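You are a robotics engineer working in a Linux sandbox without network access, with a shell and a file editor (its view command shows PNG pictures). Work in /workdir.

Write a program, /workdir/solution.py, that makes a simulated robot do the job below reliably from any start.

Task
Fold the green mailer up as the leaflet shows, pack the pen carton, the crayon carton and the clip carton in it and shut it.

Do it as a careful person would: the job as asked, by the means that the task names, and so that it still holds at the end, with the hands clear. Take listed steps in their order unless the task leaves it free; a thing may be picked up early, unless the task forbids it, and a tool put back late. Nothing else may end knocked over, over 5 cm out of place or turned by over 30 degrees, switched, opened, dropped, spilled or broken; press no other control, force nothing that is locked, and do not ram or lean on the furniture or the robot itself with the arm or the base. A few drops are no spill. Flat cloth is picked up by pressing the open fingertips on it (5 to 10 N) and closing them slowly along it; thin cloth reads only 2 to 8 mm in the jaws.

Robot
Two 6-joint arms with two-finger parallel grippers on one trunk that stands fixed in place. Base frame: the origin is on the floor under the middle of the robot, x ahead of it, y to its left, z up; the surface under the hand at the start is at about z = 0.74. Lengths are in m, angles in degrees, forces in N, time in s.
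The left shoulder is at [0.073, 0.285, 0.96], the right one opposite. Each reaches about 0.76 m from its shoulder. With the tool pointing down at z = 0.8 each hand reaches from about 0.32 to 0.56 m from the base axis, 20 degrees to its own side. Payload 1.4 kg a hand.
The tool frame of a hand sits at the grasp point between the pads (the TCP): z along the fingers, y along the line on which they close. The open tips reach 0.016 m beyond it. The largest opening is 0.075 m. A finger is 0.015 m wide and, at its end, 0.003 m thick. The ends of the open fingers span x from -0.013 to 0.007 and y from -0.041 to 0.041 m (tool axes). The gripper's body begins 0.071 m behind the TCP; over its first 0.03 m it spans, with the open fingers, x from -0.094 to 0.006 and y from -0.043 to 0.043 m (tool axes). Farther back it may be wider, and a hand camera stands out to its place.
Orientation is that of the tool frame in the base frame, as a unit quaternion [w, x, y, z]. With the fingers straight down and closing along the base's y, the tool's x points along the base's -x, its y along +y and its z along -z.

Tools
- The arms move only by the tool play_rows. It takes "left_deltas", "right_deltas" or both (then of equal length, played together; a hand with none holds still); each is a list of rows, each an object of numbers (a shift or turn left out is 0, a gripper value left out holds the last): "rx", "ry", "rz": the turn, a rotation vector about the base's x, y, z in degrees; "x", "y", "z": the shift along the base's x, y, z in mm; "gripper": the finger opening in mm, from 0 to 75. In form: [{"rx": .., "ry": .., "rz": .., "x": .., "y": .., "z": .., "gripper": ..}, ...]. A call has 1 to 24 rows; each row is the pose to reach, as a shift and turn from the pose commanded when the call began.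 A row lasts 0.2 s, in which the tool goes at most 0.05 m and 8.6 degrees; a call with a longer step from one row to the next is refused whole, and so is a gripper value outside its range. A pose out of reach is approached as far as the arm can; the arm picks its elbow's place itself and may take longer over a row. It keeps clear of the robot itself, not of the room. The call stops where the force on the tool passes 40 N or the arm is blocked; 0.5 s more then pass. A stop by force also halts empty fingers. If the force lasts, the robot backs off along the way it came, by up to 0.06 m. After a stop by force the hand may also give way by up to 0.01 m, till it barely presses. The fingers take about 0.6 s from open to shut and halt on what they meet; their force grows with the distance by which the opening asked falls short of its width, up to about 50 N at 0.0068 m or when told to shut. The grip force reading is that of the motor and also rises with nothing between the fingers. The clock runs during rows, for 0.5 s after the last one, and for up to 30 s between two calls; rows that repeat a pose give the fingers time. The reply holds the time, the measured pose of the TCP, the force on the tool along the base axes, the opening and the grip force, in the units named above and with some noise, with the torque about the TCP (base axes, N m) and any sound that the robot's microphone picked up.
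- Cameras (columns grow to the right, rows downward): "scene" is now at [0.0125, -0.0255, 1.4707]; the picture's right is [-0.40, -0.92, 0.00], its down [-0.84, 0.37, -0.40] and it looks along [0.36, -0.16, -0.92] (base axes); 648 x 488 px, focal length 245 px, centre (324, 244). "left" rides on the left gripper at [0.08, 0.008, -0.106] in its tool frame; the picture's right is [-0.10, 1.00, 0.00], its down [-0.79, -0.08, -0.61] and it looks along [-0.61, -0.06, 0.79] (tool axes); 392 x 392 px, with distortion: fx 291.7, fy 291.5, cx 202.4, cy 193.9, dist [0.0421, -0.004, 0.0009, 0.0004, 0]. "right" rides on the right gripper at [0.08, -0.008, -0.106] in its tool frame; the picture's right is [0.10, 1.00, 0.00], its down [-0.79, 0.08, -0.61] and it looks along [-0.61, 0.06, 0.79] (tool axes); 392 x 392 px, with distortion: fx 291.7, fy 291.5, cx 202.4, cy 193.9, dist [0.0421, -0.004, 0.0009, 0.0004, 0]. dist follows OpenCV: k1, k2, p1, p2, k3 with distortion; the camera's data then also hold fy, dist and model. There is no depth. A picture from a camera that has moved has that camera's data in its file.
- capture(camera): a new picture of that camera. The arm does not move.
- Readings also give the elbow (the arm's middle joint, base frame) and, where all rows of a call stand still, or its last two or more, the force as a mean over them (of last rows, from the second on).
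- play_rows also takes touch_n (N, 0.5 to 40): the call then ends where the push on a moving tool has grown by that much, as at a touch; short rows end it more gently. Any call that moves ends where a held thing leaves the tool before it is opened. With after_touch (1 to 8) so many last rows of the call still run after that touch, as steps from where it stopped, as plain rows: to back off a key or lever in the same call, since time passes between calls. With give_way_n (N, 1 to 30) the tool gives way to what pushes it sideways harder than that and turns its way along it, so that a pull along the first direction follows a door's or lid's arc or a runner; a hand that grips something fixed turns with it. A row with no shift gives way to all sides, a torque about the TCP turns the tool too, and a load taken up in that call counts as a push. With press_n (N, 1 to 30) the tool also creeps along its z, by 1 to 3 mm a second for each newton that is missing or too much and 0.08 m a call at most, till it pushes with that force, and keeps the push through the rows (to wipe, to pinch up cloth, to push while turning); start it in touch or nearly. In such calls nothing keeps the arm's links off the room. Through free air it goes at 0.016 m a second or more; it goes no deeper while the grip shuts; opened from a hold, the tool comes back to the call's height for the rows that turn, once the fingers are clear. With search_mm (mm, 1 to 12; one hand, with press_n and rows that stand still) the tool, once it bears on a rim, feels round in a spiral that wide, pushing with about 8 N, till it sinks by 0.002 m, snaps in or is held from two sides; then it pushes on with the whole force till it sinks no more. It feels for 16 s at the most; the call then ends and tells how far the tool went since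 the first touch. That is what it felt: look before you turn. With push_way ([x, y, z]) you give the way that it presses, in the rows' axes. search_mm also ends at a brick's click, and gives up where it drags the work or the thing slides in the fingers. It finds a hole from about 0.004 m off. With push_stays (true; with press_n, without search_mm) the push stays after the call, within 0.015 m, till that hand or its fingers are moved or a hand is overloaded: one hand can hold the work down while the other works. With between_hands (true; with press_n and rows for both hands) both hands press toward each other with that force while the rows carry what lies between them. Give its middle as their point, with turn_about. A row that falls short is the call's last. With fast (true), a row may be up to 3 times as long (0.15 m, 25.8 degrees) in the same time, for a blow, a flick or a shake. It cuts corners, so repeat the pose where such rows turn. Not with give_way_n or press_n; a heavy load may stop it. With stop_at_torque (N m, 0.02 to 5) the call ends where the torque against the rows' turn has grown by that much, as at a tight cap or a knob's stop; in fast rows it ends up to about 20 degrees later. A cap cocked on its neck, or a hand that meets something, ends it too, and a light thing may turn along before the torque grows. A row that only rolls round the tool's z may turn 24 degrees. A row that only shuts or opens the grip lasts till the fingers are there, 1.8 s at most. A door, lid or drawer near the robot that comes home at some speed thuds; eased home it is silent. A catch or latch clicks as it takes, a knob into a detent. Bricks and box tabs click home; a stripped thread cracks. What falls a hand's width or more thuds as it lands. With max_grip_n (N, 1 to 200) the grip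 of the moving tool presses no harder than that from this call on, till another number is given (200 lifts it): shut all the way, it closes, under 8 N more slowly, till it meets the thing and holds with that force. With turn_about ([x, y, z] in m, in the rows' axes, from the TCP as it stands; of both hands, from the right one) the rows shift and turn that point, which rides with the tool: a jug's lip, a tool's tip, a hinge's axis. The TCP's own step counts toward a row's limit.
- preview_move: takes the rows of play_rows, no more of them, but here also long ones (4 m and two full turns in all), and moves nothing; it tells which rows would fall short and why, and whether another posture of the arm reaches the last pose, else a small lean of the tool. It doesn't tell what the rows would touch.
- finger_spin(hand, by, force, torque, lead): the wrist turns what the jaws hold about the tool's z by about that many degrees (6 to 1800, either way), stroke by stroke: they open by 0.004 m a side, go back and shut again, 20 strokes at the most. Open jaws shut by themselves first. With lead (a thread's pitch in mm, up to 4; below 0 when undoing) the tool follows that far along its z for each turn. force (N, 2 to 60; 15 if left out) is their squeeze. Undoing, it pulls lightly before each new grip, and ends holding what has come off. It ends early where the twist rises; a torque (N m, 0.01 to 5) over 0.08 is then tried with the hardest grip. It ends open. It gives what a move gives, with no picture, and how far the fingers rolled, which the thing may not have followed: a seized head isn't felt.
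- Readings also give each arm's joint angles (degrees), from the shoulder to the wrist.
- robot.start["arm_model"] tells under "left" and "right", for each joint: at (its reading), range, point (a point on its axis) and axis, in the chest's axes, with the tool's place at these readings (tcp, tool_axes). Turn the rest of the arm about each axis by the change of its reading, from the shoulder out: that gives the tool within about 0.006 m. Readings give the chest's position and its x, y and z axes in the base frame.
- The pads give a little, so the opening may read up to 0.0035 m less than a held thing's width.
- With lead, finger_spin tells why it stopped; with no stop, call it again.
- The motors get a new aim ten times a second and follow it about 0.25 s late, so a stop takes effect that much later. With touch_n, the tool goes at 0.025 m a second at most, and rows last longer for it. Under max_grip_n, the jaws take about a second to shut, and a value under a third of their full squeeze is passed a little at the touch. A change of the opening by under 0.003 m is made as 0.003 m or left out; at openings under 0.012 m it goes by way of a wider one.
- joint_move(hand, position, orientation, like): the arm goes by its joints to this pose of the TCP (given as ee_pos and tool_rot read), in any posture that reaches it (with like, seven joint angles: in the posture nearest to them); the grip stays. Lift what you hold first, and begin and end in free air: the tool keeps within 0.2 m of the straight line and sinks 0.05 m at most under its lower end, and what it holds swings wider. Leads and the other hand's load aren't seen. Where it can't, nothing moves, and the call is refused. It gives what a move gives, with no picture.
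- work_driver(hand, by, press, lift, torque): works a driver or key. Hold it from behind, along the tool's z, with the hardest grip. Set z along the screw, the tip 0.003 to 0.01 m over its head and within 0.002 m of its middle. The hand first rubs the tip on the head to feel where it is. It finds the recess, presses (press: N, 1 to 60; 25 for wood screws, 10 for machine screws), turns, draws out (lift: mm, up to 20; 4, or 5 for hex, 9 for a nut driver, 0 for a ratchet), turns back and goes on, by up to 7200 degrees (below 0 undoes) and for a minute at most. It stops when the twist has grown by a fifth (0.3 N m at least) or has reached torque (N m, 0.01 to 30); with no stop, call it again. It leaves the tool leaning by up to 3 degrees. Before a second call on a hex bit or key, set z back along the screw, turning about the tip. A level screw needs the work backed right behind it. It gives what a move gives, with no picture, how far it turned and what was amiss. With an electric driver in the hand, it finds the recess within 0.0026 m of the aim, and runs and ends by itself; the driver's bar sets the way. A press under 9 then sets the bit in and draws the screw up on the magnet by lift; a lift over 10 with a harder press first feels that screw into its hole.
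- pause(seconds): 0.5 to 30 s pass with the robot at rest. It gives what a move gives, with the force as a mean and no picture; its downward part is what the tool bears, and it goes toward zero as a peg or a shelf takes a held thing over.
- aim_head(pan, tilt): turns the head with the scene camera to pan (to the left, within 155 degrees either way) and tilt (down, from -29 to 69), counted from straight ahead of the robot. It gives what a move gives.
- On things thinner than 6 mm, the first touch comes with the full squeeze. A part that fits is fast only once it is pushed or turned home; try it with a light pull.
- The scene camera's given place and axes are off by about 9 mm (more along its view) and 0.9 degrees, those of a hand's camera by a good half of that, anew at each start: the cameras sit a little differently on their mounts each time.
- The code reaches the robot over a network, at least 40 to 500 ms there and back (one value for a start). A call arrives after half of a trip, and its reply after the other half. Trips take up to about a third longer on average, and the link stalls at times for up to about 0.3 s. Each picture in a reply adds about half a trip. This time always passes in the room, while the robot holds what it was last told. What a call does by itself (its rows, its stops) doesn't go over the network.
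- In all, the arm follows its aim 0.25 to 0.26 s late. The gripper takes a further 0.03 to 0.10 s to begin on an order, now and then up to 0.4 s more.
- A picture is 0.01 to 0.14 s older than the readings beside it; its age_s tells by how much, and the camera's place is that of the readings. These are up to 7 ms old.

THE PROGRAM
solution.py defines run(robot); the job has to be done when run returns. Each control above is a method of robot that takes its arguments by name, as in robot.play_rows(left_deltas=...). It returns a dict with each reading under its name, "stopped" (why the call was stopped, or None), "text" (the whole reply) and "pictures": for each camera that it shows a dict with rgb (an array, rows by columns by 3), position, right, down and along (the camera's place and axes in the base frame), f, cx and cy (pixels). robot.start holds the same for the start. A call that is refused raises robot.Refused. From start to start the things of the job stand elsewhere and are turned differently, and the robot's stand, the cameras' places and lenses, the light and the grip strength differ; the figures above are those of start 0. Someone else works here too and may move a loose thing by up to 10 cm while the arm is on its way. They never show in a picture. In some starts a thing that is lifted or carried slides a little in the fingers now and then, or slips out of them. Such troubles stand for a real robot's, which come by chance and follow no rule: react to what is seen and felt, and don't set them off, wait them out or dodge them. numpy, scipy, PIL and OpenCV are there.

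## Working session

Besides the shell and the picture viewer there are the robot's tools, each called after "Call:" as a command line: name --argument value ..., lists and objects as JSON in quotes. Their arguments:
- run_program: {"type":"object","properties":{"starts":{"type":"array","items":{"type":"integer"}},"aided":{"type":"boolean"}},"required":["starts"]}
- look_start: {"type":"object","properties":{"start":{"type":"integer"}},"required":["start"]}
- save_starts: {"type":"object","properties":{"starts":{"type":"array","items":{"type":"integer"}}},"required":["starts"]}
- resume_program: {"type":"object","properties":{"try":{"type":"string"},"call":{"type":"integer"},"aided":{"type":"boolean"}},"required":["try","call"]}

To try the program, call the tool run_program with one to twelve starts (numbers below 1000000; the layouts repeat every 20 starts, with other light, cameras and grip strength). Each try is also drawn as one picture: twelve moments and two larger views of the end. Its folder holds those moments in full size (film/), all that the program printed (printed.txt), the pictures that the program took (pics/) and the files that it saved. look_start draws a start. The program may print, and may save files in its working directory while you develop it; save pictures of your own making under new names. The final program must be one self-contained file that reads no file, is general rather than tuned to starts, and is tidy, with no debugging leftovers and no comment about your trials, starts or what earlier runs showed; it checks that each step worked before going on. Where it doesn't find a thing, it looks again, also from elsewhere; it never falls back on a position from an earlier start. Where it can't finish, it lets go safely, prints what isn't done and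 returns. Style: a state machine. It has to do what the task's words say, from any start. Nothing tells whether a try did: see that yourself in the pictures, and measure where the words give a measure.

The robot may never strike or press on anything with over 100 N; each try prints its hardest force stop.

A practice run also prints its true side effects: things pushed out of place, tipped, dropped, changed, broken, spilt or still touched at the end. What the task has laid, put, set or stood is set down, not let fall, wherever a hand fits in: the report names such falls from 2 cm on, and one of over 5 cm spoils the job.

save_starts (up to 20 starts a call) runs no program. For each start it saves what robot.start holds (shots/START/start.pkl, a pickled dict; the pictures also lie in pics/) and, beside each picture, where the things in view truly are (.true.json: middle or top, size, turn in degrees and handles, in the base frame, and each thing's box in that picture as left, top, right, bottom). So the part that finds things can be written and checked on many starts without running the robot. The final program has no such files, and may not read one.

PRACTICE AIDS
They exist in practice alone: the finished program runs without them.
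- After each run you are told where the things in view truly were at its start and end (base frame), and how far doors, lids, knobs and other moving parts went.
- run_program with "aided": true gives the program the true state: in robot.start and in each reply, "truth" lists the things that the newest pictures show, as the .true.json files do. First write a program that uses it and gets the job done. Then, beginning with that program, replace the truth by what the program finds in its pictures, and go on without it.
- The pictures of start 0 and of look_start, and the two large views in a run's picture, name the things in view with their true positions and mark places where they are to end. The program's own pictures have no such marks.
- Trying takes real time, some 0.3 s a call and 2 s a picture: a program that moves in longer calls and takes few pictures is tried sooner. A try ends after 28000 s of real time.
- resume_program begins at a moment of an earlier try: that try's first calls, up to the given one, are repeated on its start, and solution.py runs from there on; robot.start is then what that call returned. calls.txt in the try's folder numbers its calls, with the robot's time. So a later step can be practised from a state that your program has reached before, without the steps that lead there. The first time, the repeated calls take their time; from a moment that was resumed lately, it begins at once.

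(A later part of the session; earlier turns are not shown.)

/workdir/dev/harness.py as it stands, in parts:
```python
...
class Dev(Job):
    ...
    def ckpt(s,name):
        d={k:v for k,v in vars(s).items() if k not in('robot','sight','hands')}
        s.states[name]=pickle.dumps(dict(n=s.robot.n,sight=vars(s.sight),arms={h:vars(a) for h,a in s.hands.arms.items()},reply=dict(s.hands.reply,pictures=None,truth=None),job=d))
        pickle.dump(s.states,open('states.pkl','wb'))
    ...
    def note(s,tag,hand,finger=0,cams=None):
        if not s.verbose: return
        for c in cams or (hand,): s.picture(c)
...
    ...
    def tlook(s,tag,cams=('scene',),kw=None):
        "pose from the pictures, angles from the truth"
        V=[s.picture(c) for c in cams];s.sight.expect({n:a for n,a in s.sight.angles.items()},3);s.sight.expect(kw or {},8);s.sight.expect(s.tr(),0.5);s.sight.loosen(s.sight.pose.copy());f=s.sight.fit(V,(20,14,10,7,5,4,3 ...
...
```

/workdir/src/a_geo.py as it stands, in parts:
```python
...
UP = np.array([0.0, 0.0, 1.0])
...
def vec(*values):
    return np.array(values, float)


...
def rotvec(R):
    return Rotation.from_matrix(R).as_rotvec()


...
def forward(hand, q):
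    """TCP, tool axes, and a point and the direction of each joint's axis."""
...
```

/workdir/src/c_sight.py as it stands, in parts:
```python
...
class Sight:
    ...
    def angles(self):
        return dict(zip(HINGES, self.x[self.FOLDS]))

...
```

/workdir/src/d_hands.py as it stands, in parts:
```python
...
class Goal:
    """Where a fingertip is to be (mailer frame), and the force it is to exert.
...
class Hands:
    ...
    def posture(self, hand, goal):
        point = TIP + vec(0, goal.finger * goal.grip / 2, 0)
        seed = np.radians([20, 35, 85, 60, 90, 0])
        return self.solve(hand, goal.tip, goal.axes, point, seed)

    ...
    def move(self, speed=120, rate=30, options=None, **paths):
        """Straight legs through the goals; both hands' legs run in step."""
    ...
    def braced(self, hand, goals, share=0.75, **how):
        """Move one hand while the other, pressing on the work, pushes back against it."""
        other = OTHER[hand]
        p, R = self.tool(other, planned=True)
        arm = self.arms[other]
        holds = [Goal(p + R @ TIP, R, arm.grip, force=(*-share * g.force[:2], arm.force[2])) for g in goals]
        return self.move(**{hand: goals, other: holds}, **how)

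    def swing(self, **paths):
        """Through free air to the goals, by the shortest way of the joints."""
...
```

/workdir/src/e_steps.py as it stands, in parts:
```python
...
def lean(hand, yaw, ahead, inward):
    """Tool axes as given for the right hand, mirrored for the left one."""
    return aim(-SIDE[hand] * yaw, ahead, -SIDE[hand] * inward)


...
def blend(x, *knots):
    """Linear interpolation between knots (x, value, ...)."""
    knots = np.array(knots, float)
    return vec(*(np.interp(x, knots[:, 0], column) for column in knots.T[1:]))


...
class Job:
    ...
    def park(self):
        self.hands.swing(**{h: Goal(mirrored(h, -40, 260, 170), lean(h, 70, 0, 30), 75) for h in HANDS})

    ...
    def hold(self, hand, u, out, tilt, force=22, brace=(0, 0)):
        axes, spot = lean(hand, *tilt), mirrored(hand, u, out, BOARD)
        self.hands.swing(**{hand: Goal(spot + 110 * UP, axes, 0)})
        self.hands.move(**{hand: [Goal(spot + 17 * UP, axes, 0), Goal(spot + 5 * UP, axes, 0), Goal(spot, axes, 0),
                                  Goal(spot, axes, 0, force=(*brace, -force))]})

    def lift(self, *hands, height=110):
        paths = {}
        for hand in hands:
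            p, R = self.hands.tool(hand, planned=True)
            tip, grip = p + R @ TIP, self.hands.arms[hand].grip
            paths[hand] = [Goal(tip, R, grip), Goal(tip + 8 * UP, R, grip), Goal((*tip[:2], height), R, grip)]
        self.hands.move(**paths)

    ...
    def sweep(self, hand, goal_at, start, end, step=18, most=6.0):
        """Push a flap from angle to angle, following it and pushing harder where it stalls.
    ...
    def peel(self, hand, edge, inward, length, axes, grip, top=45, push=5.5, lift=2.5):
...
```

```bash
cd /workdir; cat src/c_sight.py; cat dev/harness.py dev/mk2.py dev/base.py dev/show.py
```

```text
# -------------------------------------------------------------------- seeing

class View:
    """One picture, with the pose of its camera as last estimated."""

    def __init__(self, name, picture, joints):
        self.name, self.joints = name, joints
        self.rgb = cv2.GaussianBlur(np.asarray(picture['rgb'], np.float32), (0, 0), 0.6)
        self.focal = vec(picture['f'], picture.get('fy', picture['f']))
        self.centre = vec(picture['cx'], picture['cy'])
        self.k1, self.k2 = picture['dist'][:2] if 'dist' in picture else (0, 0)
        axes = np.c_[picture['right'], picture['down'], picture['along']]
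        self.given = Rotation.from_matrix(axes).as_matrix(), 1000 * vec(*picture['position'])
        self.R, self.eye = self.given
        self.slack = np.zeros(6)
        r, g, b = self.rgb.transpose(2, 0, 1)
        self.light = (r + g + b) / 3
        self.green = (g - (2 * r + b) / 3) / (r + g + b + 20)

    def project(self, points):
        local = (points - self.eye) @ self.R
        xy = local[..., :2] / np.maximum(local[..., 2:], 1)
        r2 = np.minimum((xy ** 2).sum(-1, keepdims=True), 3)
        return xy * (1 + self.k1 * r2 + self.k2 * r2 ** 2) * self.focal + self.centre

    def rays(self, pixels):
        bent = xy = (pixels - self.centre) / self.focal
        for _ in range(3):
            r2 = np.minimum((xy ** 2).sum(-1, keepdims=True), 3)
            xy = bent / (1 + self.k1 * r2 + self.k2 * r2 ** 2)
        return np.concatenate([xy, np.ones_like(xy[..., :1])], -1) @ self.R.T

    def inside(self, pixels, margin=0):
        size = vec(*self.light.shape[::-1])
        return ((pixels > margin) & (pixels < size - 1 - margin)).all(-1)

    @staticmethod
    def sample(image, pixels):
        return map_coordinates(image, [pixels[..., 1], pixels[..., 0]], order=1, mode='nearest')


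class Sight:
    """Joint estimate of the cameras' and arms' errors and of the mailer's state.

    The mailer's outline is matched to the pictures. That calibrates the robot
    while the blank lies flat, and afterwards tracks its pose and its creases.
    """
    SCENE, POSE, FOLDS = slice(0, 6), slice(30, 33), slice(33, 33 + len(HINGES))
    JOINTS = {'left': slice(6, 12), 'right': slice(18, 24)}
    MOUNT = {'left': slice(12, 18), 'right': slice(24, 30)}
    SLACK = np.r_[[1.5] * 3, np.radians([0.4] * 3)]
    GREEN = 0.045

    def __init__(self, start):
        arm = np.r_[np.radians([1.2, 3, 3, 3.5, 2, 2.5]), [5] * 3, np.radians([0.5] * 3)]
        spread = np.r_[[8] * 3, np.radians([0.7] * 3), arm, arm, 1, 1, 0.01, [0.05] * len(HINGES)]
        self.x, self.cov = np.zeros(len(spread)), np.diag(spread ** 2)
        self.mount = {}
        for hand in HANDS:
            R_cam, eye = View(hand, start['pictures'][hand], None).given
            p, R = read_pose(start, hand)
            self.mount[hand] = R.T @ R_cam, R.T @ (eye - p)

    @property
    def pose(self):
        return self.x[self.POSE]

    @property
    def angles(self):
        return dict(zip(HINGES, self.x[self.FOLDS]))

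    def shape(self):
        return Shape(self.pose, self.angles)

    def offsets(self, hand):
        return self.x[self.JOINTS[hand]]

    def reset(self, index, value, spread):
        self.x[index] = value
        self.cov[index, :] = self.cov[:, index] = 0
        self.cov[index, index] = spread ** 2

    def expect(self, angles, spread):
        for name, angle in angles.items():
            self.reset(self.FOLDS.start + HINGES.index(name), angle, spread)

    def loosen(self, pose):
        for i, spread in enumerate((15, 15, 0.1)):
            self.reset(self.POSE.start + i, pose[i], spread)

    def view(self, name, picture, joints):
        """A View, with the joint angles that belong to a hand camera's given pose."""
        view = View(name, picture, dict(joints))
        if name in HANDS:
            R = view.given[0] @ self.mount[name][0].T
            view.joints[name] = inverse(name, view.given[1] - R @ self.mount[name][1], R, joints[name])[0]
        self.place(view)
        return view

    def place(self, view):
        """Set the view's camera pose; return its twists by state and by slack."""
        twists = np.zeros((len(self.x), 6))
        if view.name == 'scene':
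            e = self.x[self.SCENE]
            view.R, view.eye = spin(e[3:]) @ view.given[0], view.given[1] + e[:3]
            twists[self.SCENE] = np.vstack([twist_along(np.eye(3)), twist_about(np.eye(3), view.eye)])
            return twists, np.zeros((6, 6))
        hand, e = view.name, self.x[self.MOUNT[view.name]]
        p, R, points, axes = forward(hand, view.joints[hand] + self.offsets(hand))
        p, R = p + view.slack[:3], spin(view.slack[3:]) @ R
        view.R, view.eye = R @ spin(e[3:]) @ self.mount[hand][0], p + R @ (self.mount[hand][1] + e[:3])
        view.tool = p, R
        twists[self.JOINTS[hand]] = twist_about(axes, points)
        twists[self.MOUNT[hand]] = np.vstack([twist_along(R.T), twist_about(R.T, view.eye)])
        return twists, np.vstack([twist_along(np.eye(3)), twist_about(np.eye(3), p)])

    def hidden(self, view):
        """Mask of the pixels in which the arms may stand."""
        mask = np.zeros(view.light.shape, np.uint8)
        for hand in HANDS:
            if hand == view.name:
                continue
            p, R, joints, _ = forward(hand, view.joints[hand] + self.offsets(hand))
            links = [(joints[1], joints[2], 55), (joints[2], joints[3], 50), (joints[3], joints[4], 45),
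                     (joints[4], p + R @ vec(-44, 0, -85), 52), (p + R @ vec(-30, 0, -60), p, 22),
                     (p + R @ vec(0, 0, -100), p + R @ vec(80, 0, -106), 18)]
            for a, b, radius in links:
                for point in np.linspace(a, b, 14):
                    depth = (point - view.eye) @ view.R[:, 2]
                    if depth > 60:
                        at = np.clip(view.project(point), -2000, 2000).astype(int)
                        cv2.circle(mask, tuple(at.tolist()), int(view.focal[0] * radius / depth), 1, -1)
        return mask

    # -- matching the outline

    def match(self, view, shape, reach):
        """Look for the outline within `reach` mm of where the shape puts it.

        Gives, per edge point found: its panel, the miss in px, and the miss's
        gradient by a twist of that point.
        """
        points, out, normal = shape.edges()
        pixels = view.project(points)
        depth = (points - view.eye) @ view.R[:, 2]
        tangent = unit(view.project(points + np.cross(normal, out)) - pixels)
        across = tangent @ vec([0, 1], [-1, 0])
        slope = np.stack([((view.project(points + e) - pixels) * across).sum(1) for e in np.eye(3)], 1)
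        sign = np.sign((slope * out).sum(1))[:, None]
        across, slope = across * sign, slope * sign
        lean = (slope * normal).sum(1)
        points = points + normal * np.sign(lean)[:, None] * BOARD / 2
        pixels, rim = view.project(points), np.abs(lean) * BOARD
        keep = np.flatnonzero(view.inside(pixels, 4) & (depth > 60))
        keep = keep[view.mask[pixels[keep, 1].astype(int), pixels[keep, 0].astype(int)] == 0]
        for px in (1.5, 4):
            keep = keep[shape.hit(view.eye, view.rays(pixels[keep] + px * across[keep]))[0] < 0]
        keep = keep[shape.hit(view.eye, view.rays(pixels[keep] - (rim[keep, None] + 2) * across[keep]))[0] >= 0]
        if not len(keep):
            return np.zeros(0, int), np.zeros(0), np.zeros((0, 6)), 0
        limit = np.clip(reach * view.focal[0] / depth[keep], 2, 40)
        steps = np.arange(-np.ceil(limit.max()) - 1, limit.max() + 1.5, 0.5)
        line = pixels[keep, None] + steps[None, :, None] * across[keep, None]

        def along(image, shift):
            return view.sample(image, line + np.reshape(shift, (-1, 1, 1)) * across[keep, None])
        rise = along(view.light, 0.6) - along(view.light, -0.6)
        plausible = ((along(view.green, -2 - rim[keep]) > self.GREEN) & (along(view.green, 2) < self.GREEN)
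                     & (np.abs(steps) <= limit[:, None]) & view.inside(line, 3))
        best = np.clip(np.argmax(rise * plausible, 1), 1, len(steps) - 2)
        rows = np.arange(len(keep))
        a, b, c = (rise[rows, best + k] for k in (-1, 0, 1))
        found = plausible[rows, best] & (b > 5) & (b >= a) & (b >= c)
        miss = steps[best] + 0.25 * (a - c) / np.minimum(a - 2 * b + c, -1e-6)
        wrench = np.hstack([slope, np.cross(points, slope)])[keep]
        return EDGE_PANEL[keep][found], miss[found], wrench[found], len(keep)

    def fit(self, views, reaches=(14, 10, 7, 5, 4, 3, 3)):
        """Update the estimate from these views; gives the share of outline that fits."""
        n, prior = len(self.x), self.x.copy()
        weight = np.zeros((n + 6 * len(views),) * 2)
        weight[:n, :n] = np.linalg.inv(self.cov)
        weight[n:, n:] = np.diag(np.tile(self.SLACK, len(views)) ** -2)
        for view in views:
            self.place(view)
            view.mask = self.hidden(view)
        for reach in reaches:
            shape = self.shape()
            pose_twists, fold_twists = shape.twists()
            H = weight.copy()
            g = weight @ np.r_[prior - self.x, -np.ravel([v.slack for v in views])]
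            fitting = sought = 0
            for k, view in enumerate(views):
                twists, slack_twists = self.place(view)
                panel, miss, wrench, count = self.match(view, shape, reach)
                J = np.zeros((len(miss), len(H)))
                J[:, :n] = -wrench @ twists.T
                J[:, n + 6 * k:n + 6 * k + 6] = -wrench @ slack_twists.T
                J[:, self.POSE] = wrench @ pose_twists.T
                J[:, self.FOLDS] = wrench @ fold_twists.T * CARRIERS[panel]
                scale = np.maximum(np.linalg.norm(wrench[:, :3], axis=1) * reach / 4, 0.4)
                w = 1 / (1 + (miss / scale) ** 2) / (2 * scale) ** 2
                H += J.T @ (J * w[:, None])
                g += J.T @ (w * miss)
                view.fitting = fitting_here = int((np.abs(miss) < 2 * scale).sum())
                view.sought = count
                fitting, sought = fitting + fitting_here, sought + count
            step = np.linalg.solve(H, g)
            self.x += step[:n]
            for k, view in enumerate(views):
                view.slack += step[n + 6 * k:n + 6 * k + 6]
        self.cov = np.linalg.inv(H)[:n, :n]
        for view in views:
            self.place(view)
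        return fitting / max(sought, 30)

    def search(self, view, yaws, cell=4.0):
        """Coarse pose of the mailer, by laying its outline over the table's green."""
        xs, ys = np.meshgrid(np.arange(-100, 1000, cell), np.arange(-700, 700, cell), indexing='ij')
        grid = np.stack([xs, ys, np.full_like(xs, TABLE_Z)], -1)
        pixels = view.project(grid)
        light, green = view.sample(view.light, pixels), view.sample(view.green, pixels) > self.GREEN
        seen = view.inside(pixels) & (view.sample(self.hidden(view), pixels) == 0)
        bare = ~green & (light > 0.6 * np.percentile(light[seen], 85))
        evidence = np.float32(seen * (green * 1.0 - bare))
        rays, pad, best = grid.reshape(-1, 3) - view.eye, 60, (-np.inf, None)
        for yaw in yaws:
            cover = Shape((*self.pose[:2], yaw), self.angles).hit(view.eye, rays)[0] >= 0
            score = cv2.matchTemplate(np.pad(evidence, pad), np.float32(cover.reshape(xs.shape)), cv2.TM_CCORR)
            shift = (vec(*np.unravel_index(score.argmax(), score.shape)) - pad) * cell
            best = max(best, (score.max() / cover.sum(), vec(*self.pose[:2] + shift, yaw)), key=lambda b: b[0])
        return best

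    def fit_fingertips(self, hand, views, opening):
        """Correct a hand camera's mount by where its own fingertips show."""
        view = views[0]
        image = np.median([v.rgb[..., 1] for v in views], 0)
        self.place(view)
        tips = np.array([view.tool[0] + view.tool[1] @ vec(5, s * (opening / 2 + 1.5), 16) for s in (-1, 1)])
        seen = [find_fingertip(image, guess) for guess in view.project(tips)]
        if any(pixel is None for pixel in seen):
            return False
        prior, part = self.x.copy(), self.MOUNT[hand]
        for _ in range(3):
            twists = self.place(view)[0][part]
            J = np.zeros((4, len(self.x)))
            for i, tw in enumerate(twists):
                moved = tips - 1e-3 * (tw[:3] + np.cross(tw[3:], tips))
                J[:, part.start + i] = (view.project(moved) - view.project(tips)).ravel() / 1e-3
            miss = (seen - view.project(tips)).ravel() + J @ (self.x - prior)
            gain = self.cov @ J.T @ np.linalg.inv(J @ self.cov @ J.T + 0.6 ** 2 * np.eye(4))
            self.x = prior + gain @ miss
        self.cov -= gain @ J @ self.cov
        return True


def find_fingertip(image, guess, half=34):
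    """The upper end of the dark finger near a guessed pixel, or None."""
    x0, y0 = np.round(guess).astype(int) - half
    window = cv2.resize(np.float32(image[y0:y0 + 2 * half + 12, x0:x0 + 2 * half]), None, fx=4, fy=4)
    ground, finger = np.median(window[:half * 2]), np.percentile(window, 4)
    _, labels, stats, _ = cv2.connectedComponentsWithStats(np.uint8(window < (ground + finger) / 2))
    rooted = [i for i in np.unique(labels[-1]) if i and stats[i, cv2.CC_STAT_TOP] > 0]
    if not rooted or ground - finger < 15:
        return None
    rows, cols = np.nonzero(labels == max(rooted, key=lambda i: stats[i, cv2.CC_STAT_AREA]))
    top = rows < rows.min() + 8
    return vec(x0, y0) + (vec(cols[top].mean(), rows.min()) + 0.5) / 4 - 0.5


import pickle
np.set_printoptions(precision=1,suppress=True,linewidth=170)
class Count:
    def __init__(s,r): s.r=r;s.n=0;s.start=r.start;s.Refused=r.Refused;s.truth={};s.log=[]
    def __getattr__(s,k):
        def f(**kw):
            s.n+=1;r=getattr(s.r,k)(**kw)
            if k=='capture':
                for t in r.get('truth',[]): s.truth[t['name'].replace('green mailer ','')]=t
            elif k!='preview_move':
                s.truth={}
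                odd={a:b for a,b in r.items() if a not in s.start and 'allow' not in a and 'mean' not in a and a not in('truth','stops so far','stopped','text','pictures')}
                if odd: print('  !!',s.n,str(odd)[:230])
            return r
        return f
AB=lambda n:''.join(w[0] for w in n.split()) if n!='lid' else 'lid'
class Dev(Job):
    states={};shots=[];verbose=True
    def ckpt(s,name):
        d={k:v for k,v in vars(s).items() if k not in('robot','sight','hands')}
        s.states[name]=pickle.dumps(dict(n=s.robot.n,sight=vars(s.sight),arms={h:vars(a) for h,a in s.hands.arms.items()},reply=dict(s.hands.reply,pictures=None,truth=None),job=d))
        pickle.dump(s.states,open('states.pkl','wb'))
    def picture(s,c):
        r=s.robot.capture(camera=c);p=r['pictures'][c];j=s.hands.joints()
        s.shots.append(dict(n=s.robot.n,name=c,pic=p,joints=j,truth=r.get('truth'),x=s.sight.x.copy(),cov=s.sight.cov.copy(),mount=s.sight.mount,grip={h:s.hands.opening(h) for h in HANDS}))
        return s.sight.view(c,p,j)
    def tr(s): return {n:t['now'] for n,t in s.robot.truth.items() if 'now' in t}
    def tline(s):
        b=s.robot.truth.get('green mailer')
        return ' '.join(f'{AB(n)}={a:.0f}' for n,a in sorted(s.tr().items()) if abs(a)>1.5)+(f" @{b['centre'][0]*1000:.0f},{b['centre'][1]*1000:.0f},{b['yaw']+90:.0f}"+(f" tilt{b['tilt']}" if b['tilt'] else '') if b else '')
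    def note(s,tag,hand,finger=0,cams=None):
        if not s.verbose: return
        for c in cams or (hand,): s.picture(c)
        print(tag,s.tline(),'|',hand[0],s.hands.tip(hand,finger),'F',s.felt(hand),f'g{s.hands.opening(hand):.0f}')
    def felt(s,hand):
        H=s.hands;q=read_joints(H.reply,hand);qc=inverse(hand,*H.arms[hand].cmd,q)[0];p,R,P,A=forward(hand,q)
        w=1/(JOINT_DRAG*JOINT_STIFFNESS);J=np.cross(A,p+R@TIP-P)
        return H.frame()[1].T@np.linalg.lstsq(J*w[:,None],(qc-q)*JOINT_STIFFNESS*w,rcond=None)[0]
    def tlook(s,tag,cams=('scene',),kw=None):
        "pose from the pictures, angles from the truth"
        V=[s.picture(c) for c in cams];s.sight.expect({n:a for n,a in s.sight.angles.items()},3);s.sight.expect(kw or {},8);s.sight.expect(s.tr(),0.5);s.sight.loosen(s.sight.pose.copy());f=s.sight.fit(V,(20,14,10,7,5,4,3,3))
        print(tag,s.tline(),'| est',s.sight.pose*[1,1,57.3],round(f,2),' '.join(f'{AB(n)}~{a:.0f}' for n,a in s.sight.angles.items() if n not in s.tr() and abs(a)>2))
def run(robot):
    r=Count(robot)
    if STATE:
        d=pickle.loads(STATE);r.n=d['n'];r.start=d['reply']
        j=Dev.__new__(Dev);j.robot=r;j.sight=Sight.__new__(Sight);vars(j.sight).update(d['sight']);j.hands=Hands(r,j.sight);vars(j).update(d['job'])
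        for h in HANDS: vars(j.hands.arms[h]).update(d['arms'][h])
    else: j=Dev(r)
    try: job(j)
    except Trouble as e: print('TROUBLE',e)
    finally: pickle.dump(j.shots,open('shots.pkl','wb'))

def frame(z,x):
    z=unit(vec(*z));x=vec(*x);x=unit(x-z*(x@z));return np.c_[x,np.cross(z,x),z]
import sys,glob,pickle
a=sys.argv[1:]
src=''.join(open(f).read() for f in sorted(glob.glob('src/*.py'))+['dev/harness.py',f'dev/{a[0]}.py'])
st=None
if len(a)>1:
    run=glob.glob(f'runs/{a[1]}*')[0];st=pickle.load(open(run+'/states.pkl','rb'))[a[2]];print('resume',run.split('/')[1],pickle.loads(st)['n'])
open('solution.py','w').write(src+f'\nSTATE={st!r}\n')
import glob,pickle
exec(''.join(open(f).read() for f in sorted(glob.glob('/workdir/src/*.py'))))
np.set_printoptions(precision=1,suppress=True,linewidth=170)
def ik(hand,tip,R,pose=(350,-30),q=None):
    q,m=inverse(hand,vec(*pose,740)+tip-R@TIP,R,np.radians([20,35,85,60,90,0]) if q is None else q)
    P=forward(hand,q)[2]
    return q,f'q={np.degrees(q).round()} miss={m:.0f} J4at={P[3].round()} J5at={P[4].round()}'
def frame(z,x):
    z=unit(vec(*z));x=vec(*x);x=unit(x-z*(x@z));return np.c_[x,np.cross(z,x),z]
import sys,glob,json
from PIL import Image,ImageDraw
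# show.py [run] [first] [last] : contact sheet of a run's pictures, scene cropped about the mailer
runs=sorted(glob.glob('runs/*'),key=lambda s:int(s.split('/')[1].split('_')[0]))
a=sys.argv[1:]
run=runs[-1] if not a or a[0]=='-' else glob.glob(f'runs/{a[0]}_*')[0]
fs=[f for f in sorted(glob.glob(run+'/pics/*.png')) if '/000_' not in f]
if len(a)>1: fs=eval('fs['+a[1]+']') if ':' in a[1] else [fs[int(i)] for i in a[1].split(',')]
import numpy as np
S=int(a[2]) if len(a)>2 else 440
cols=min(len(fs),max(1,1800//S));ims=[]
for f in fs:
    im=Image.open(f).convert('RGB')
    if im.width==im.height: im=im.rotate(180)
    else:
        c=json.load(open(f.replace('.png','.json')));X=np.array([0.37,0,0.8])-c['position'];z=X@c['along']
        u=c['cx']+c['f']*(X@c['right'])/z;v=c['cy']+c['f']*(X@c['down'])/z;r=c['f']*0.36
        im=im.crop((int(u-r),int(v-r),int(u+r),int(v+r)))
    im=im.resize((S,S),Image.LANCZOS);ImageDraw.Draw(im).text((3,3),f.split('/')[-1],fill=(255,0,0));ims.append(im)
W=Image.new('RGB',(cols*S,((len(ims)+cols-1)//cols)*S))
for j,im in enumerate(ims): W.paste(im,((j%cols)*S,(j//cols)*S))
W.save('v/a.png');print(run,len(fs))
```

```bash
cd /workdir; for f in dev/x1.py dev/x2.py dev/x3.py dev/x4.py dev/x5.py; do echo "== $f"; cat $f; done; ls runs | tail -20; ls runs/030*/ runs/030*/pics | head -60; ls start0/pics
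```

```text
== dev/x1.py
def job(j):
    H=j.hands
    j.survey();j.calibrate();j.park();j.tlook('cal');j.ckpt('cal')
    j.hold('left',185,15,(80,30,20))
    H.swing(right=Goal((190,-165,80),lean('right',0,20,10),60,-1))
    j.tlook('held',('scene','right'));print(H.tip('left'),H.reply['left_ft_force'])
    j.peel('right',(194,-154.5),(0,1),62,lean('right',0,20,10),60)
    j.tlook('set',('scene','right'));j.ckpt('wing')
== dev/x2.py
def job(j):
    H=j.hands
    j.drag((330,-35,0));j.park();j.tlook('drag')
    j.drag((330,-35,0));j.park();j.tlook('drag');j.ckpt('drag')
    j.hold('left',188,40,(80,25,20),brace=(0,-2.5))
    ax=lean('right',0,10,10)
    H.swing(right=Goal((190,-165,80),ax,60,-1))
    j.tlook('held',('scene','right'));print(H.tip('left'),H.reply['left_ft_force'])
    j.peel('right',(194,-154.5),(0,1),62,ax,60)
    j.tlook('set',('scene','right'));j.ckpt('wing')
== dev/x3.py
def wall(b,s,v):
    B=np.radians(b);return vec(56.5+s*np.cos(B),v,s*np.sin(B)),vec(-np.sin(B),0,np.cos(B))
def job(j):
    H=j.hands;h='right'
    def fork(b,f=None,v=-101,s=115,g=20):
        t=blend(b,(0,.15,.82,-.55),(45,0,.87,-.5))
        p,n=wall(b,s,v);return Goal(p+3*n,pointing(t,np.cross(n,t)),g,-1,n*(0 if f is None else 2+b/100+f))
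    j.lift('left');j.hold('left',-33,-65,(85,22,22))
    j.tlook('held');print(H.tip('left'),H.reply['left_ft_force'])
    H.braced(h,[fork(b,0) for b in (20,45,70,90,110)],speed=80);j.note('up',h,-1,('scene',))
    H.braced(h,[fork(80,-2),fork(50,g=40),fork(50,v=-190,s=130,g=40)])
    j.tlook('let go',('scene','right'));j.ckpt('lifted')
    b0=j.sight.angles['back wall']
    def push(b,f=None,v=-62,s=68):
        t=blend(b,(45,-.25,.9,-.36),(90,-.3,.8,-.52),(130,-.35,.65,-.67))
        p,n=wall(b,s,v)
        return Goal(p-7*n,pointing(t,np.cross(UP,t)),0,0,n*(0 if f is None else f+blend(b,(b0,0),(105,4),(160,8))))
    a=push(b0-12);b=push(b0-12);b.tip=a.tip+vec(5,-115,15)
    c=push(b0-12);c.tip=b.tip+vec(-10,-20,40)
    H.swing(right=c);H.move(right=[b,a],speed=80);j.note('behind',h,0,('scene','right'))
    j.sweep(h,push,b0,162)
    print('   left',H.tip('left'));j.ckpt('down')
    H.braced(h,[push(140,-4),push(110,-3),push(80),push(65),push(65,v=-170,s=90)])
    j.lift('left');j.park();j.tlook('done');j.ckpt('back')
== dev/x4.py
def wall(b,s,v):
    B=np.radians(b);return vec(56.5+s*np.cos(B),v,s*np.sin(B)),vec(-np.sin(B),0,np.cos(B))
def job(j):
    H=j.hands;h='right'
    b0=j.sight.angles['back wall']
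    def push(b,f=None,v=-62,s=68,t=None):
        t=t or blend(b,(45,-.18,.9,-.37),(90,-.27,.8,-.52),(130,-.33,.67,-.67))
        p,n=wall(b,s,v);out=unit(p-vec(56.5,v,0))
        return Goal(p-7*n,pointing(t,np.cross(UP,t)),0,0,(n+.2*out)*(0 if f is None else f+blend(b,(b0,0),(108,2.5),(120,6),(135,8),(160,9))))
    side=(0,.93,-.36)
    H.swing(right=push(b0,v=-205,s=90,t=side));H.move(right=[push(b0-14,v=-170,s=72,t=side),push(b0-14)],speed=80)
    H.braced(h,[push(70,0),push(90,0),push(108,0)])
    j.sweep(h,push,108,162,step=11)
    print('   left',H.tip('left'))
    g=push(164,2)
    H.move(right=[g],left=[Goal((-36,-65,3),lean('left',85,2,22),0,force=(2,0,-5))]);j.note('tilted',h,0,('scene',))
    j.ckpt('down')
    H.braced(h,[push(140,-5),push(110,-3),push(80),push(60),push(60,v=-180,s=80,t=side)])
    j.lift('left');j.park();j.tlook('done',('scene','left','right'));j.ckpt('back')
== dev/x5.py
def job(j):
    H=j.hands;h='right'
    j.tlook('start',kw={'back wall':79,'lid':-37})
    j.drag((380,-25,0));j.park();j.tlook('dragged');j.ckpt('dragged')
    j.hold('left',35,-30,(85,0,22))
    ax=lean(h,90,10,8)
    H.swing(right=Goal((-135,-35,80),ax,40,1))
    j.tlook('held',('scene','right'))
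    j.peel(h,(-129.3,-35),(1,0),73,ax,40,push=6)
    j.tlook('set',('scene','right'));j.ckpt('fpeel')
014_start8
015_start8
016_start8
017_start8
018_start8
019_start13
019_start27
019_start3
019_start8
020_start8
021_start8
022_start8
023_start8
024_start8
025_start8
026_start8
027_start8
028_start8
029_start8
030_start8
runs/030_start8/:
calls.txt
film
film.png
pics
printed.txt
shots.pkl
solution.py
states.pkl

runs/030_start8/pics:
128_right.json
128_right.png
129_scene.json
129_scene.png
139_scene.json
139_scene.png
143_scene.json
143_scene.png
144_right.json
144_right.png
147_right.json
147_right.png
149_right.json
149_right.png
151_scene.json
151_scene.png
152_right.json
152_right.png
000_left.json
000_left.png
000_right.json
000_right.png
000_scene.json
000_scene.png
```

View /workdir/start0/pics/000_scene.png

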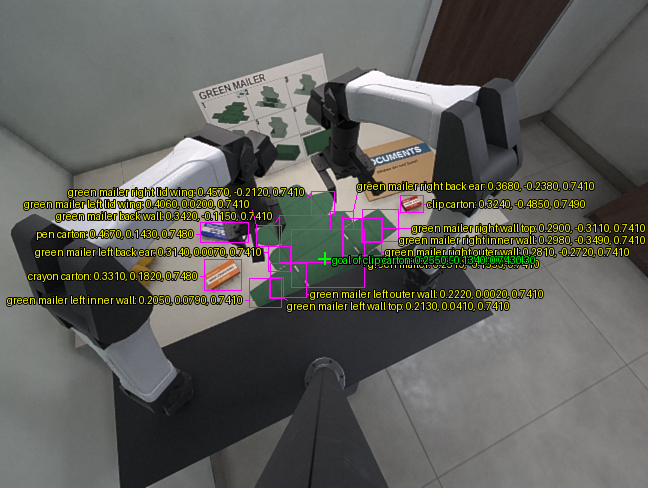

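View /workdir/runs/030_start8/film.png

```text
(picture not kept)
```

```bash
cd /workdir; cat runs/030_start8/printed.txt; tail -30 runs/030_start8/calls.txt; ls v
```

```text
start lbe=-14 rbe=-14 rlw=12 @342,-27,0 | est [334.5 -18.    2.2] 0.81 bw~80 lid~-38
drag {'left': array([48.9, -8.4,  0. ]), 'right': array([41.4, -8.2, -0. ])}
drag {'left': array([ 3.2, -3.4,  0. ]), 'right': array([ 0.7, -0.6, -0. ])}
drag {'left': array([-4.8,  4. , -0. ]), 'right': array([-4.4,  2.4, -0. ])}
dragged lbe=-14 rlw=12 @381,-33,0 | est [373.7 -22.5   2.2] 0.97 fw~3 bw~72 lid~-38 rbe~-14
  !! 112 {'right hand out of reach, approached as far as the arm can': 'row 6 (row 6: the arm would meet the other arm; short by 0.01 m and 1.0 degrees)'}
held bw=70 lbe=-14 lid=-36 rbe=-14 rlw=12 @381,-33,0 | est [374.  -23.    2.2] 0.72 tf~-3
  !! 115 {'right hand out of reach, approached as far as the arm can': 'row 1 (row 1: the arm would meet the other arm; short by 0.022 m and 2.0 degrees)'}
  !! 116 {'right hand out of reach, approached as far as the arm can': 'row 1 (row 1: the arm would meet the other arm; short by 0.025 m and 2.0 degrees)'}
engaged bw=70 lbe=-14 lid=-36 rbe=-14 @381,-33,0 | r [-94.7 -99.4 100.8] F [0. 0. 0.] g40
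  !! 118 {'right hand out of reach, approached as far as the arm can': 'row 1 (row 1: the arm would meet the other arm; short by 0.026 m and 3.0 degrees)'}
peeled bw=70 lbe=-14 lid=-36 rbe=-14 @381,-33,0 | r [-94.8 -99.2 100.8] F [0. 0. 0.] g40
  !! 120 {'right hand out of reach, approached as far as the arm can': 'row 1 (row 1: the arm would meet the other arm; short by 0.017 m and 2.0 degrees)'}
set bw=70 lbe=-14 lid=-36 rbe=-14 @381,-33,0 | est [373.9 -23.1   2.2] 0.73 tf~-4 lfe~2 rlw~12
93 135.8 s capture
94 139.4 s play_rows
95 141.8 s play_rows
96 145.4 s play_rows
97 145.6 s capture
98 145.8 s capture
99 146.1 s capture
100 146.3 s capture
101 148.8 s play_rows
102 150.7 s play_rows
103 151.9 s play_rows
104 153.6 s play_rows
105 154.5 s play_rows
106 155.6 s play_rows
107 158.3 s play_rows
108 160.5 s play_rows
109 160.7 s capture
110 163.9 s play_rows
111 167.0 s play_rows
112 168.9 s play_rows
113 169.1 s capture
114 169.3 s capture
115 170.4 s play_rows
116 171.2 s play_rows
117 171.4 s capture
118 172.4 s play_rows
119 172.6 s capture
120 173.5 s play_rows
121 173.7 s capture
122 173.9 s capture
a.png
all0.png
all1.png
b.png
z0.png
```

```bash
cd /workdir; cat >> dev/harness.py <<'EOF'
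def preview(j,**paths):
    "paths: hand -> list of (tip, axes); short rows are returned"
    H=j.hands;d={}
    for h,P in paths.items():
        d[h+'_deltas']=[];c=H.arms[h].cmd
        for tip,R in P:
            p,R=forward(h,H.posture(h,Goal(tip,R,0)))[:2]
            d[h+'_deltas'].append(dict(zip(('x','y','z','rx','ry','rz'),np.r_[p-c[0],np.degrees(rotvec(R@c[1].T))].tolist())))
    return j.robot.preview_move(**d)
EOF
cat > dev/y1.py <<'EOF'
import re
def job(j):
    first=True
    for ht in [(85,0,22),(85,0,35),(-60,0,22),(-60,0,35),(0,0,35)]:
        for wt in [(90,10,8),(90,10,25),(-70,10,15)]:
            out=[]
            for wp in [(-130,-45,0),(-56,-45,60),(-10,-45,45)]:
                L=(vec(35,-30,3),lean('left',*ht));R=lean('right',*wt);wp=vec(*wp)
                try:
                    r=preview(j,left=[(L[0]+100*UP,L[1]),L,L,L],right=[(wp+vec(0,-200,60),R),(wp+vec(0,-200,0),R),(wp+vec(0,-100,0),R),(wp+vec(0,100,0),R)])
                except Trouble as e: out.append('IK');continue
                if first: print(r['text']);first=False
                out.append(re.findall(r'row (\d): the arm would ([^;]*); short by ([\d.]+)',r['text']))
            print(ht,wt,[[(a,b[-9:],c) for a,b,c in o] if o!='IK' else o for o in out])
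EOF
python dev/mk2.py y1 030 dragged
```

```text
resume 030_start8 109
```

Call:
resume_program --try "030_start8" --call 109 --aided true

```text
start 8: the program ran to its end; ended at 168 s after 40 calls; force stops 0; side effects: none; picture: runs/031_start8/film.png
truly, at the start (base frame, m): green mailer middle [0.373, -0.047, 0.741], turned -86.0 degrees; pen carton middle [0.566, 0.187, 0.748], turned -64.0 degrees; green mailer inside top [0.377, -0.047, 0.743], turned -86.0 degrees; crayon carton middle [0.404, 0.281, 0.748], turned -97.0 degrees; clip carton middle [0.422, -0.38, 0.749], turned -116.0 degrees; green mailer right front ear middle [0.291, -0.179, 0.741], turned to -0.0 degrees (shut 90.0, open 0.0); green mailer front wall middle [0.28, -0.054, 0.741], turned to 0.0 degrees (shut 90.0, open 0.0); green mailer right outer wall middle [0.383, -0.187, 0.741], turned to -0.0 degrees (shut 90.0, open 0.0); green mailer right wall top middle [0.386, -0.226, 0.741], turned to 0.0 degrees (shut 90.0, open 0.0); green mailer right inner wall middle [0.389, -0.265, 0.741], turned to 0.0 degrees (shut 90.0, open 0.0); green mailer right back ear middle [0.473, -0.165, 0.741], turned to 0.0 degrees (shut 90.0, open 0.0); green mailer back wall middle [0.466, -0.04, 0.741], turned to -0.0 degrees (shut 90.0, open 0.0); green mailer left front ear middle [0.272, 0.071, 0.741], turned to -0.0 degrees (shut 90.0, open 0.0); green mailer left outer wall middle [0.363, 0.093, 0.741], turned to -0.0 degrees (shut 90.0, open 0.0); green mailer right lid wing middle [0.565, -0.152, 0.741], turned to 0.0 degrees (shut 90.0, open 0.0); green mailer left back ear middle [0.455, 0.085, 0.741], turned to 0.0 degrees (shut 90.0, open 0.0)
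truly, at the end (base frame, m): green mailer middle [0.381, -0.033, 0.741], turned -90.0 degrees; pen carton middle [0.566, 0.187, 0.748], turned -64.0 degrees; green mailer inside top [0.385, -0.033, 0.743], turned -90.0 degrees; crayon carton middle [0.404, 0.281, 0.748], turned -97.0 degrees; clip carton middle [0.422, -0.38, 0.749], turned -116.0 degrees; green mailer left inner wall middle [0.38, 0.186, 0.742], turned to 0.0 degrees (shut 90.0, open 0.0); green mailer right inner wall middle [0.382, -0.252, 0.742], turned to -0.0 degrees (shut 90.0, open 0.0); green mailer left wall top middle [0.38, 0.147, 0.742], turned to 0.1 degrees (shut 90.0, open 0.0); green mailer right wall top middle [0.382, -0.213, 0.742], turned to 0.0 degrees (shut 90.0, open 0.0); green mailer left outer wall middle [0.381, 0.107, 0.742], turned to 0.0 degrees (shut 90.0, open 0.0); green mailer left lid wing middle [0.508, 0.086, 0.84], turned to 0.3 degrees (shut 90.0, open 0.0); green mailer right outer wall middle [0.382, -0.173, 0.742], turned to 0.0 degrees (shut 90.0, open 0.0); green mailer left back ear middle [0.455, 0.092, 0.772], turned to -13.8 degrees (shut 90.0, open 0.0); green mailer left front ear middle [0.289, 0.092, 0.742], turned to 0.8 degrees (shut 90.0, open 0.0); green mailer right front ear middle [0.29, -0.159, 0.742], turned to 0.0 degrees (shut 90.0, open 0.0); green mailer right lid wing middle [0.506, -0.151, 0.845], turned to 12.3 degrees (shut 90.0, open 0.0)
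truly, parts that move: green mailer right front ear turns from 90 (shut) to 0 (open) degrees: -0 at the start, -0 to -0 on the way, 0 at the end; green mailer front wall turns from 90 (shut) to 0 (open) degrees: 0 at the start, 0 to 0 on the way, 0 at the end; green mailer right outer wall turns from 90 (shut) to 0 (open) degrees: -0 at the start, -0 to 0.4 on the way, 0 at the end; green mailer right wall top turns from 90 (shut) to 0 (open) degrees: 0 at the start, -0.1 to 0 on the way, 0 at the end; green mailer right inner wall turns from 90 (shut) to 0 (open) degrees: 0 at the start, -0.1 to 0 on the way, -0 at the end; green mailer right back ear turns from 90 (shut) to 0 (open) degrees: 0 at the start, -13.8 to 0 on the way, -13.8 at the end; green mailer back wall turns from 90 (shut) to 0 (open) degrees: -0 at the start, -0 to 78.9 on the way, 69.5 at the end; green mailer left front ear turns from 90 (shut) to 0 (open) degrees: -0 at the start, -0 to 0.9 on the way, 0.8 at the end
every row is in reach
(85, 0, 22) (90, 10, 8) [[], [('4', 'other arm', '0.168')], [('4', 'other arm', '0.185')]]
(85, 0, 22) (90, 10, 25) [[], [('4', 'other arm', '0.117')], [('4', 'other arm', '0.135')]]
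(85, 0, 22) (-70, 10, 15) ['IK', [('4', 'other arm', '0.07')], [('4', 'other arm', '0.097')]]
(85, 0, 35) (90, 10, 8) [[], [('4', 'other arm', '0.133')], [('4', 'other arm', '0.144')]]
(85, 0, 35) (90, 10, 25) [[], [('4', 'other arm', '0.077')], [('4', 'other arm', '0.104')]]
(85, 0, 35) (-70, 10, 15) ['IK', [('4', 'other arm', '0.032')], [('4', 'other arm', '0.054')]]
(-60, 0, 22) (90, 10, 8) [[], [('4', 'other arm', '0.082')], [('4', 'other arm', '0.113')]]
(-60, 0, 22) (90, 10, 25) [[], [('4', 'other arm', '0.026')], [('4', 'other arm', '0.071')]]
(-60, 0, 22) (-70, 10, 15) ['IK', [], [('4', 'other arm', '0.054')]]
(-60, 0, 35) (90, 10, 8) [[], [('4', 'other arm', '0.05')], [('4', 'other arm', '0.071')]]
(-60, 0, 35) (90, 10, 25) [[], [('4', 'other arm', '0.024')], [('4', 'other arm', '0.029')]]
(-60, 0, 35) (-70, 10, 15) ['IK', [], [('4', 'other arm', '0.016')]]
(0, 0, 35) (90, 10, 8) [[], [('4', 'other arm', '0.059')], [('4', 'other arm', '0.104')]]
(0, 0, 35) (90, 10, 25) [[], [], [('4', 'other arm', '0.041')]]
(0, 0, 35) (-70, 10, 15) ['IK', [], []]
```

```bash
cd /workdir; cat > dev/y2.py <<'EOF'
def job(j):
    H=j.hands;h='right'
    j.hold('left',33,-25,(85,0,33))
    ax=lean(h,90,10,18)
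    H.swing(right=[Goal((-140,-170,90),ax,30,1),Goal((-140,-45,50),ax,30,1)])
    j.tlook('held',('scene','right'));j.ckpt('held')
    j.peel(h,(-129.3,-45),(1,0),73,ax,30,push=6.5,lift=3.5)
    j.tlook('set',('scene','right'));j.ckpt('fpeel')
    b0=j.sight.angles['front wall']
    if b0<7: return
    eng=min(73*np.sin(np.radians(b0))-1,13)
    def at(b,f=None,back=0):
        B=np.radians(b);e=vec(-np.cos(B),0,np.sin(B));n=vec(np.sin(B),0,np.cos(B))
        R=lean(h,90,*blend(b,(30,10,18),(90,30,22)));t=R[:,2]
        way=t if t@n<0 else -e
        tip=vec(-56.5,-45,1.5)+73*e-1.5*n+eng*way-vec(back,0,0)
        fn,fr=blend(b,(b0,0,5.5),(b0+15,3,5),(45,3.6,3),(70,4,0),(100,4.5,-.5),(135,7,-1.2),(150,9,-1.5))
        return Goal(tip,R,30,1,0*n if f is None else (fn+f)*n-fr*e)
    H.move(right=[at(b0,back=12)],speed=50)
    H.braced(h,[at(b0),at(b0,0),at(b0,0)],speed=50);j.note('engaged',h,1)
    H.braced(h,[at(b,0) for b in np.linspace(b0,90,9)[1:]]);j.note('up',h,1,('scene','right'))
    j.sweep(h,at,90,145,step=14);j.ckpt('fdown')
    H.braced(h,[at(120,-4),at(95,-4),at(70),at(65,back=25)])
    H.move(right=Goal((-110,-170,120),ax,30))
    j.lift('left');j.park();j.tlook('done',('scene','left','right'),kw={'front wall':72});j.ckpt('front')
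EOF
python dev/mk2.py y2 030 dragged
cat > dev/o.sh <<'EOF'
#!/bin/bash
cd /workdir; r=$(ls runs | sort -n | tail -1); echo $r; cut -c1-${1:-200} runs/$r/printed.txt
EOF
chmod +x dev/o.sh
```

```text
resume 030_start8 109
```

Call:
resume_program --try "030_start8" --call 109 --aided true

```text
start 8: the program ran to its end; ended at 194 s after 27 calls; force stops 0; side effects: none; picture: runs/032_start8/film.png
truly, at the start (base frame, m): green mailer middle [0.373, -0.047, 0.741], turned -86.0 degrees; pen carton middle [0.566, 0.187, 0.748], turned -64.0 degrees; green mailer inside top [0.377, -0.047, 0.743], turned -86.0 degrees; crayon carton middle [0.404, 0.281, 0.748], turned -97.0 degrees; clip carton middle [0.422, -0.38, 0.749], turned -116.0 degrees; green mailer right front ear middle [0.291, -0.179, 0.741], turned to -0.0 degrees (shut 90.0, open 0.0); green mailer front wall middle [0.28, -0.054, 0.741], turned to 0.0 degrees (shut 90.0, open 0.0); green mailer right outer wall middle [0.383, -0.187, 0.741], turned to -0.0 degrees (shut 90.0, open 0.0); green mailer right wall top middle [0.386, -0.226, 0.741], turned to 0.0 degrees (shut 90.0, open 0.0); green mailer right inner wall middle [0.389, -0.265, 0.741], turned to 0.0 degrees (shut 90.0, open 0.0); green mailer right back ear middle [0.473, -0.165, 0.741], turned to 0.0 degrees (shut 90.0, open 0.0); green mailer back wall middle [0.466, -0.04, 0.741], turned to -0.0 degrees (shut 90.0, open 0.0); green mailer left front ear middle [0.272, 0.071, 0.741], turned to -0.0 degrees (shut 90.0, open 0.0); green mailer left outer wall middle [0.363, 0.093, 0.741], turned to -0.0 degrees (shut 90.0, open 0.0); green mailer right lid wing middle [0.565, -0.152, 0.741], turned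 to 0.0 degrees (shut 90.0, open 0.0); green mailer left back ear middle [0.455, 0.085, 0.741], turned to 0.0 degrees (shut 90.0, open 0.0)
truly, at the end (base frame, m): green mailer middle [0.382, -0.034, 0.741], turned -90.0 degrees; pen carton middle [0.566, 0.187, 0.748], turned -64.0 degrees; green mailer inside top [0.386, -0.034, 0.743], turned -90.0 degrees; crayon carton middle [0.404, 0.281, 0.748], turned -97.0 degrees; clip carton middle [0.422, -0.38, 0.749], turned -116.0 degrees; green mailer left inner wall middle [0.383, 0.185, 0.742], turned to 0.0 degrees (shut 90.0, open 0.0); green mailer right inner wall middle [0.381, -0.253, 0.742], turned to -0.0 degrees (shut 90.0, open 0.0); green mailer left wall top middle [0.383, 0.146, 0.742], turned to 0.0 degrees (shut 90.0, open 0.0); green mailer right wall top middle [0.382, -0.214, 0.742], turned to 0.0 degrees (shut 90.0, open 0.0); green mailer right lid wing middle [0.505, -0.153, 0.845], turned to 12.3 degrees (shut 90.0, open 0.0); green mailer left outer wall middle [0.383, 0.106, 0.742], turned to 0.0 degrees (shut 90.0, open 0.0); green mailer right outer wall middle [0.382, -0.174, 0.742], turned to 0.0 degrees (shut 90.0, open 0.0); green mailer right back ear middle [0.455, -0.159, 0.773], turned to -9.8 degrees (shut 90.0, open 0.0); green mailer left front ear middle [0.291, 0.091, 0.742], turned to 0.8 degrees (shut 90.0, open 0.0); green mailer left back ear middle [0.455, 0.09, 0.773], turned to -9.8 degrees (shut 90.0, open 0.0); green mailer right front ear middle [0.29, -0.159, 0.742], turned to 0.0 degrees (shut 90.0, open 0.0)
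truly, parts that move: green mailer right front ear turns from 90 (shut) to 0 (open) degrees: -0 at the start, -0 to -0 on the way, 0 at the end; green mailer front wall turns from 90 (shut) to 0 (open) degrees: 0 at the start, 0 to 7 on the way, 0.9 at the end; green mailer right outer wall turns from 90 (shut) to 0 (open) degrees: -0 at the start, -0 to 1.6 on the way, 0 at the end; green mailer right wall top turns from 90 (shut) to 0 (open) degrees: 0 at the start, 0 to 0 on the way, 0 at the end; green mailer right inner wall turns from 90 (shut) to 0 (open) degrees: 0 at the start, 0 to 0 on the way, -0 at the end; green mailer right back ear turns from 90 (shut) to 0 (open) degrees: 0 at the start, -13.8 to 0 on the way, -9.8 at the end; green mailer back wall turns from 90 (shut) to 0 (open) degrees: -0 at the start, -0 to 70.2 on the way, 69.7 at the end; green mailer left front ear turns from 90 (shut) to 0 (open) degrees: -0 at the start, -0 to 0.8 on the way, 0.8 at the end
held bw=70 lbe=-14 lid=-36 rbe=-14 rlw=12 @381,-33,0 | est [372.3 -23.2   1.9] 0.8 
engaged bw=70 lbe=-14 lid=-36 rbe=-14 rlw=12 @376,-35,0 | r [-132.3  -47.     2.7] F [  8.9   1.7 -11.4] g31
  !! 118 {'right hand out of reach, approached as far as the arm can': 'row 6 (row 6: the arm would meet the other arm; short by 0.005 m and 1.0 degrees)'}
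peeled bw=70 fw=7 lbe=-10 lid=-36 rbe=-9 rlw=12 row=2 @386,-37,2 tilt10 | r [-115.3  -53.9   42.7] F [0. 0. 0.] g31
  !! 120 {'right hand out of reach, approached as far as the arm can': 'row 1 (row 1: the arm would meet the other arm; short by 0.02 m and 3.0 degrees)'}
set bw=70 fw=7 lbe=-10 lid=-36 rbe=-9 rlw=12 row=2 @386,-37,2 tilt10 | est [380.9 -22.1   4.2] 0.44 tf~-4
  !! 124 {'left hand out of reach, approached as far as the arm can': 'row 3 (row 3: the arm would meet the other arm; short by 0.01 m and 2.0 degrees)', 'right hand out of reach, approached as far as the arm can': 'row 3 (row 3: the arm w
engaged bw=70 lbe=-10 lid=-35 rbe=-10 rlw=12 @395,-31,0 | r [-79.5 -17.9  25.5] F [0. 0. 0.] g30
  !! 126 {'left hand out of reach, approached as far as the arm can': 'row 1 (row 1: the arm would meet the other arm; short by 0.007 m and 1.0 degrees)'}
up bw=70 lbe=-10 lid=-35 rbe=-10 rlw=12 @391,-32,0 | r [-84.4 -23.6  26.1] F [0. 0. 0.] g30
  !! 129 {'left hand out of reach, approached as far as the arm can': 'row 3 (row 3: the arm would meet the other arm; short by 0.008 m and 1.0 degrees)', 'right hand out of reach, approached as far as the arm can': 'row 3 (row 3: the arm 
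  !! 130 {'left hand out of reach, approached as far as the arm can': 'row 1 (row 1: the arm would meet the other arm; short by 0.008 m and 1.0 degrees)', 'right hand out of reach, approached as far as the arm can': 'row 1 (row 1: the arm 
done lbe=-10 rbe=-10 rlw=12 @382,-34,0 | est [372.9 -23.1   1.6] 0.51 fw~67 bw~71 lid~-37
```

```bash
cd /workdir; cat dev/top.py; ls shots/0 shots/0/pics; python -c "
import numpy as np
np.set_printoptions(precision=3,suppress=True);print(np.load('dev/true_poses.npy').T)"
python - <<'EOF'
import json,glob
t=json.load(open(glob.glob('/workdir/shots/0/pics/*scene.true.json')[0]))
print([x['name'] for x in (t if isinstance(t,list) else t['things'])])
EOF
```

```text
import pickle,numpy as np,cv2
ims=[]
for s in range(20):
    p=pickle.load(open(f'shots/{s}/start.pkl','rb'))['pictures']['scene']
    xs,ys=np.meshgrid(np.arange(.9,.1,-.004),np.arange(.8,-.8,-.004),indexing='ij')
    X=np.stack([xs,ys,xs*0+.74],-1)-p['position'];z=X@p['along']
    im=cv2.remap(np.array(p['rgb']),np.float32(p['cx']+p['f']*(X@p['right'])/z),np.float32(p['cy']+p['f']*(X@p['down'])/z),cv2.INTER_LINEAR)[:,:,::-1].copy()
    cv2.putText(im,str(s),(3,15),0,.5,(0,0,255),2);cv2.circle(im,(200,int((.9-.35)/.004)),2,(0,0,255),-1);ims.append(im)
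cv2.imwrite('v/a.png',np.vstack([np.hstack(ims[i:i+4]) for i in range(0,20,4)]))
shots/0:
pics
start.pkl

shots/0/pics:
000_left.json
000_left.png
000_left.true.json
000_right.json
000_right.png
000_right.true.json
000_scene.json
000_scene.png
000_scene.true.json
[[ 0.251  0.28   0.311  0.359  0.368  0.351  0.314  0.343  0.373  0.443
   0.284  0.285  0.339  0.344  0.297  0.338  0.274  0.393  0.39   0.271]
 [-0.135 -0.107  0.058  0.006  0.064 -0.099 -0.077 -0.058 -0.047 -0.155
  -0.033 -0.03  -0.076  0.01  -0.086 -0.034  0.012 -0.078 -0.095 -0.072]
 [ 0.214  0.026  0.166  0.056  0.094 -0.016 -0.336  0.033  0.073 -0.097
   0.038 -0.044 -0.134  0.001 -0.273  0.129 -0.314  0.005 -0.097 -0.097]]
['green mailer', 'pen carton', 'green mailer inside', 'crayon carton', 'clip carton', 'green mailer left back ear', 'green mailer right back ear', 'green mailer left outer wall', 'green mailer right outer wall', 'green mailer left wall top', 'green mailer left inner wall', 'green mailer right wall top', 'green mailer back wall', 'green mailer left lid wing', 'green mailer right inner wall', 'green mailer right lid wing']
```

```bash
cd /workdir; cat > dev/top2.py <<'EOF'
import pickle,numpy as np,cv2
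P=np.load('dev/true_poses.npy');ims=[]
for s in range(20):
    p=pickle.load(open(f'shots/{s}/start.pkl','rb'))['pictures']['scene']
    xs,ys=np.meshgrid(np.arange(.95,.1,-.004),np.arange(.7,-.8,-.004),indexing='ij')
    X=np.stack([xs,ys,xs*0+.74],-1)-p['position'];z=X@p['along']
    im=cv2.remap(np.array(p['rgb']),np.float32(p['cx']+p['f']*(X@p['right'])/z),np.float32(p['cy']+p['f']*(X@p['down'])/z),cv2.INTER_LINEAR)[:,:,::-1].copy()
    px=lambda x,y:(int((.7-y)/.004),int((.95-x)/.004))
    for x,c in((.40,(0,0,255)),):
        cv2.rectangle(im,px(x+.057,-.03+.255),px(x-.057,-.03-.255),c,1)
    cv2.rectangle(im,px(.345+.305,-.03+.154),px(.345-.13,-.03-.154),(255,0,0),1)
    cv2.putText(im,str(s),(3,15),0,.5,(0,0,255),2);ims.append(im)
cv2.imwrite('v/a.png',np.vstack([np.hstack(ims[i:i+4]) for i in range(0,20,4)]))
EOF
python dev/top2.py
```

```text
(no output)
```

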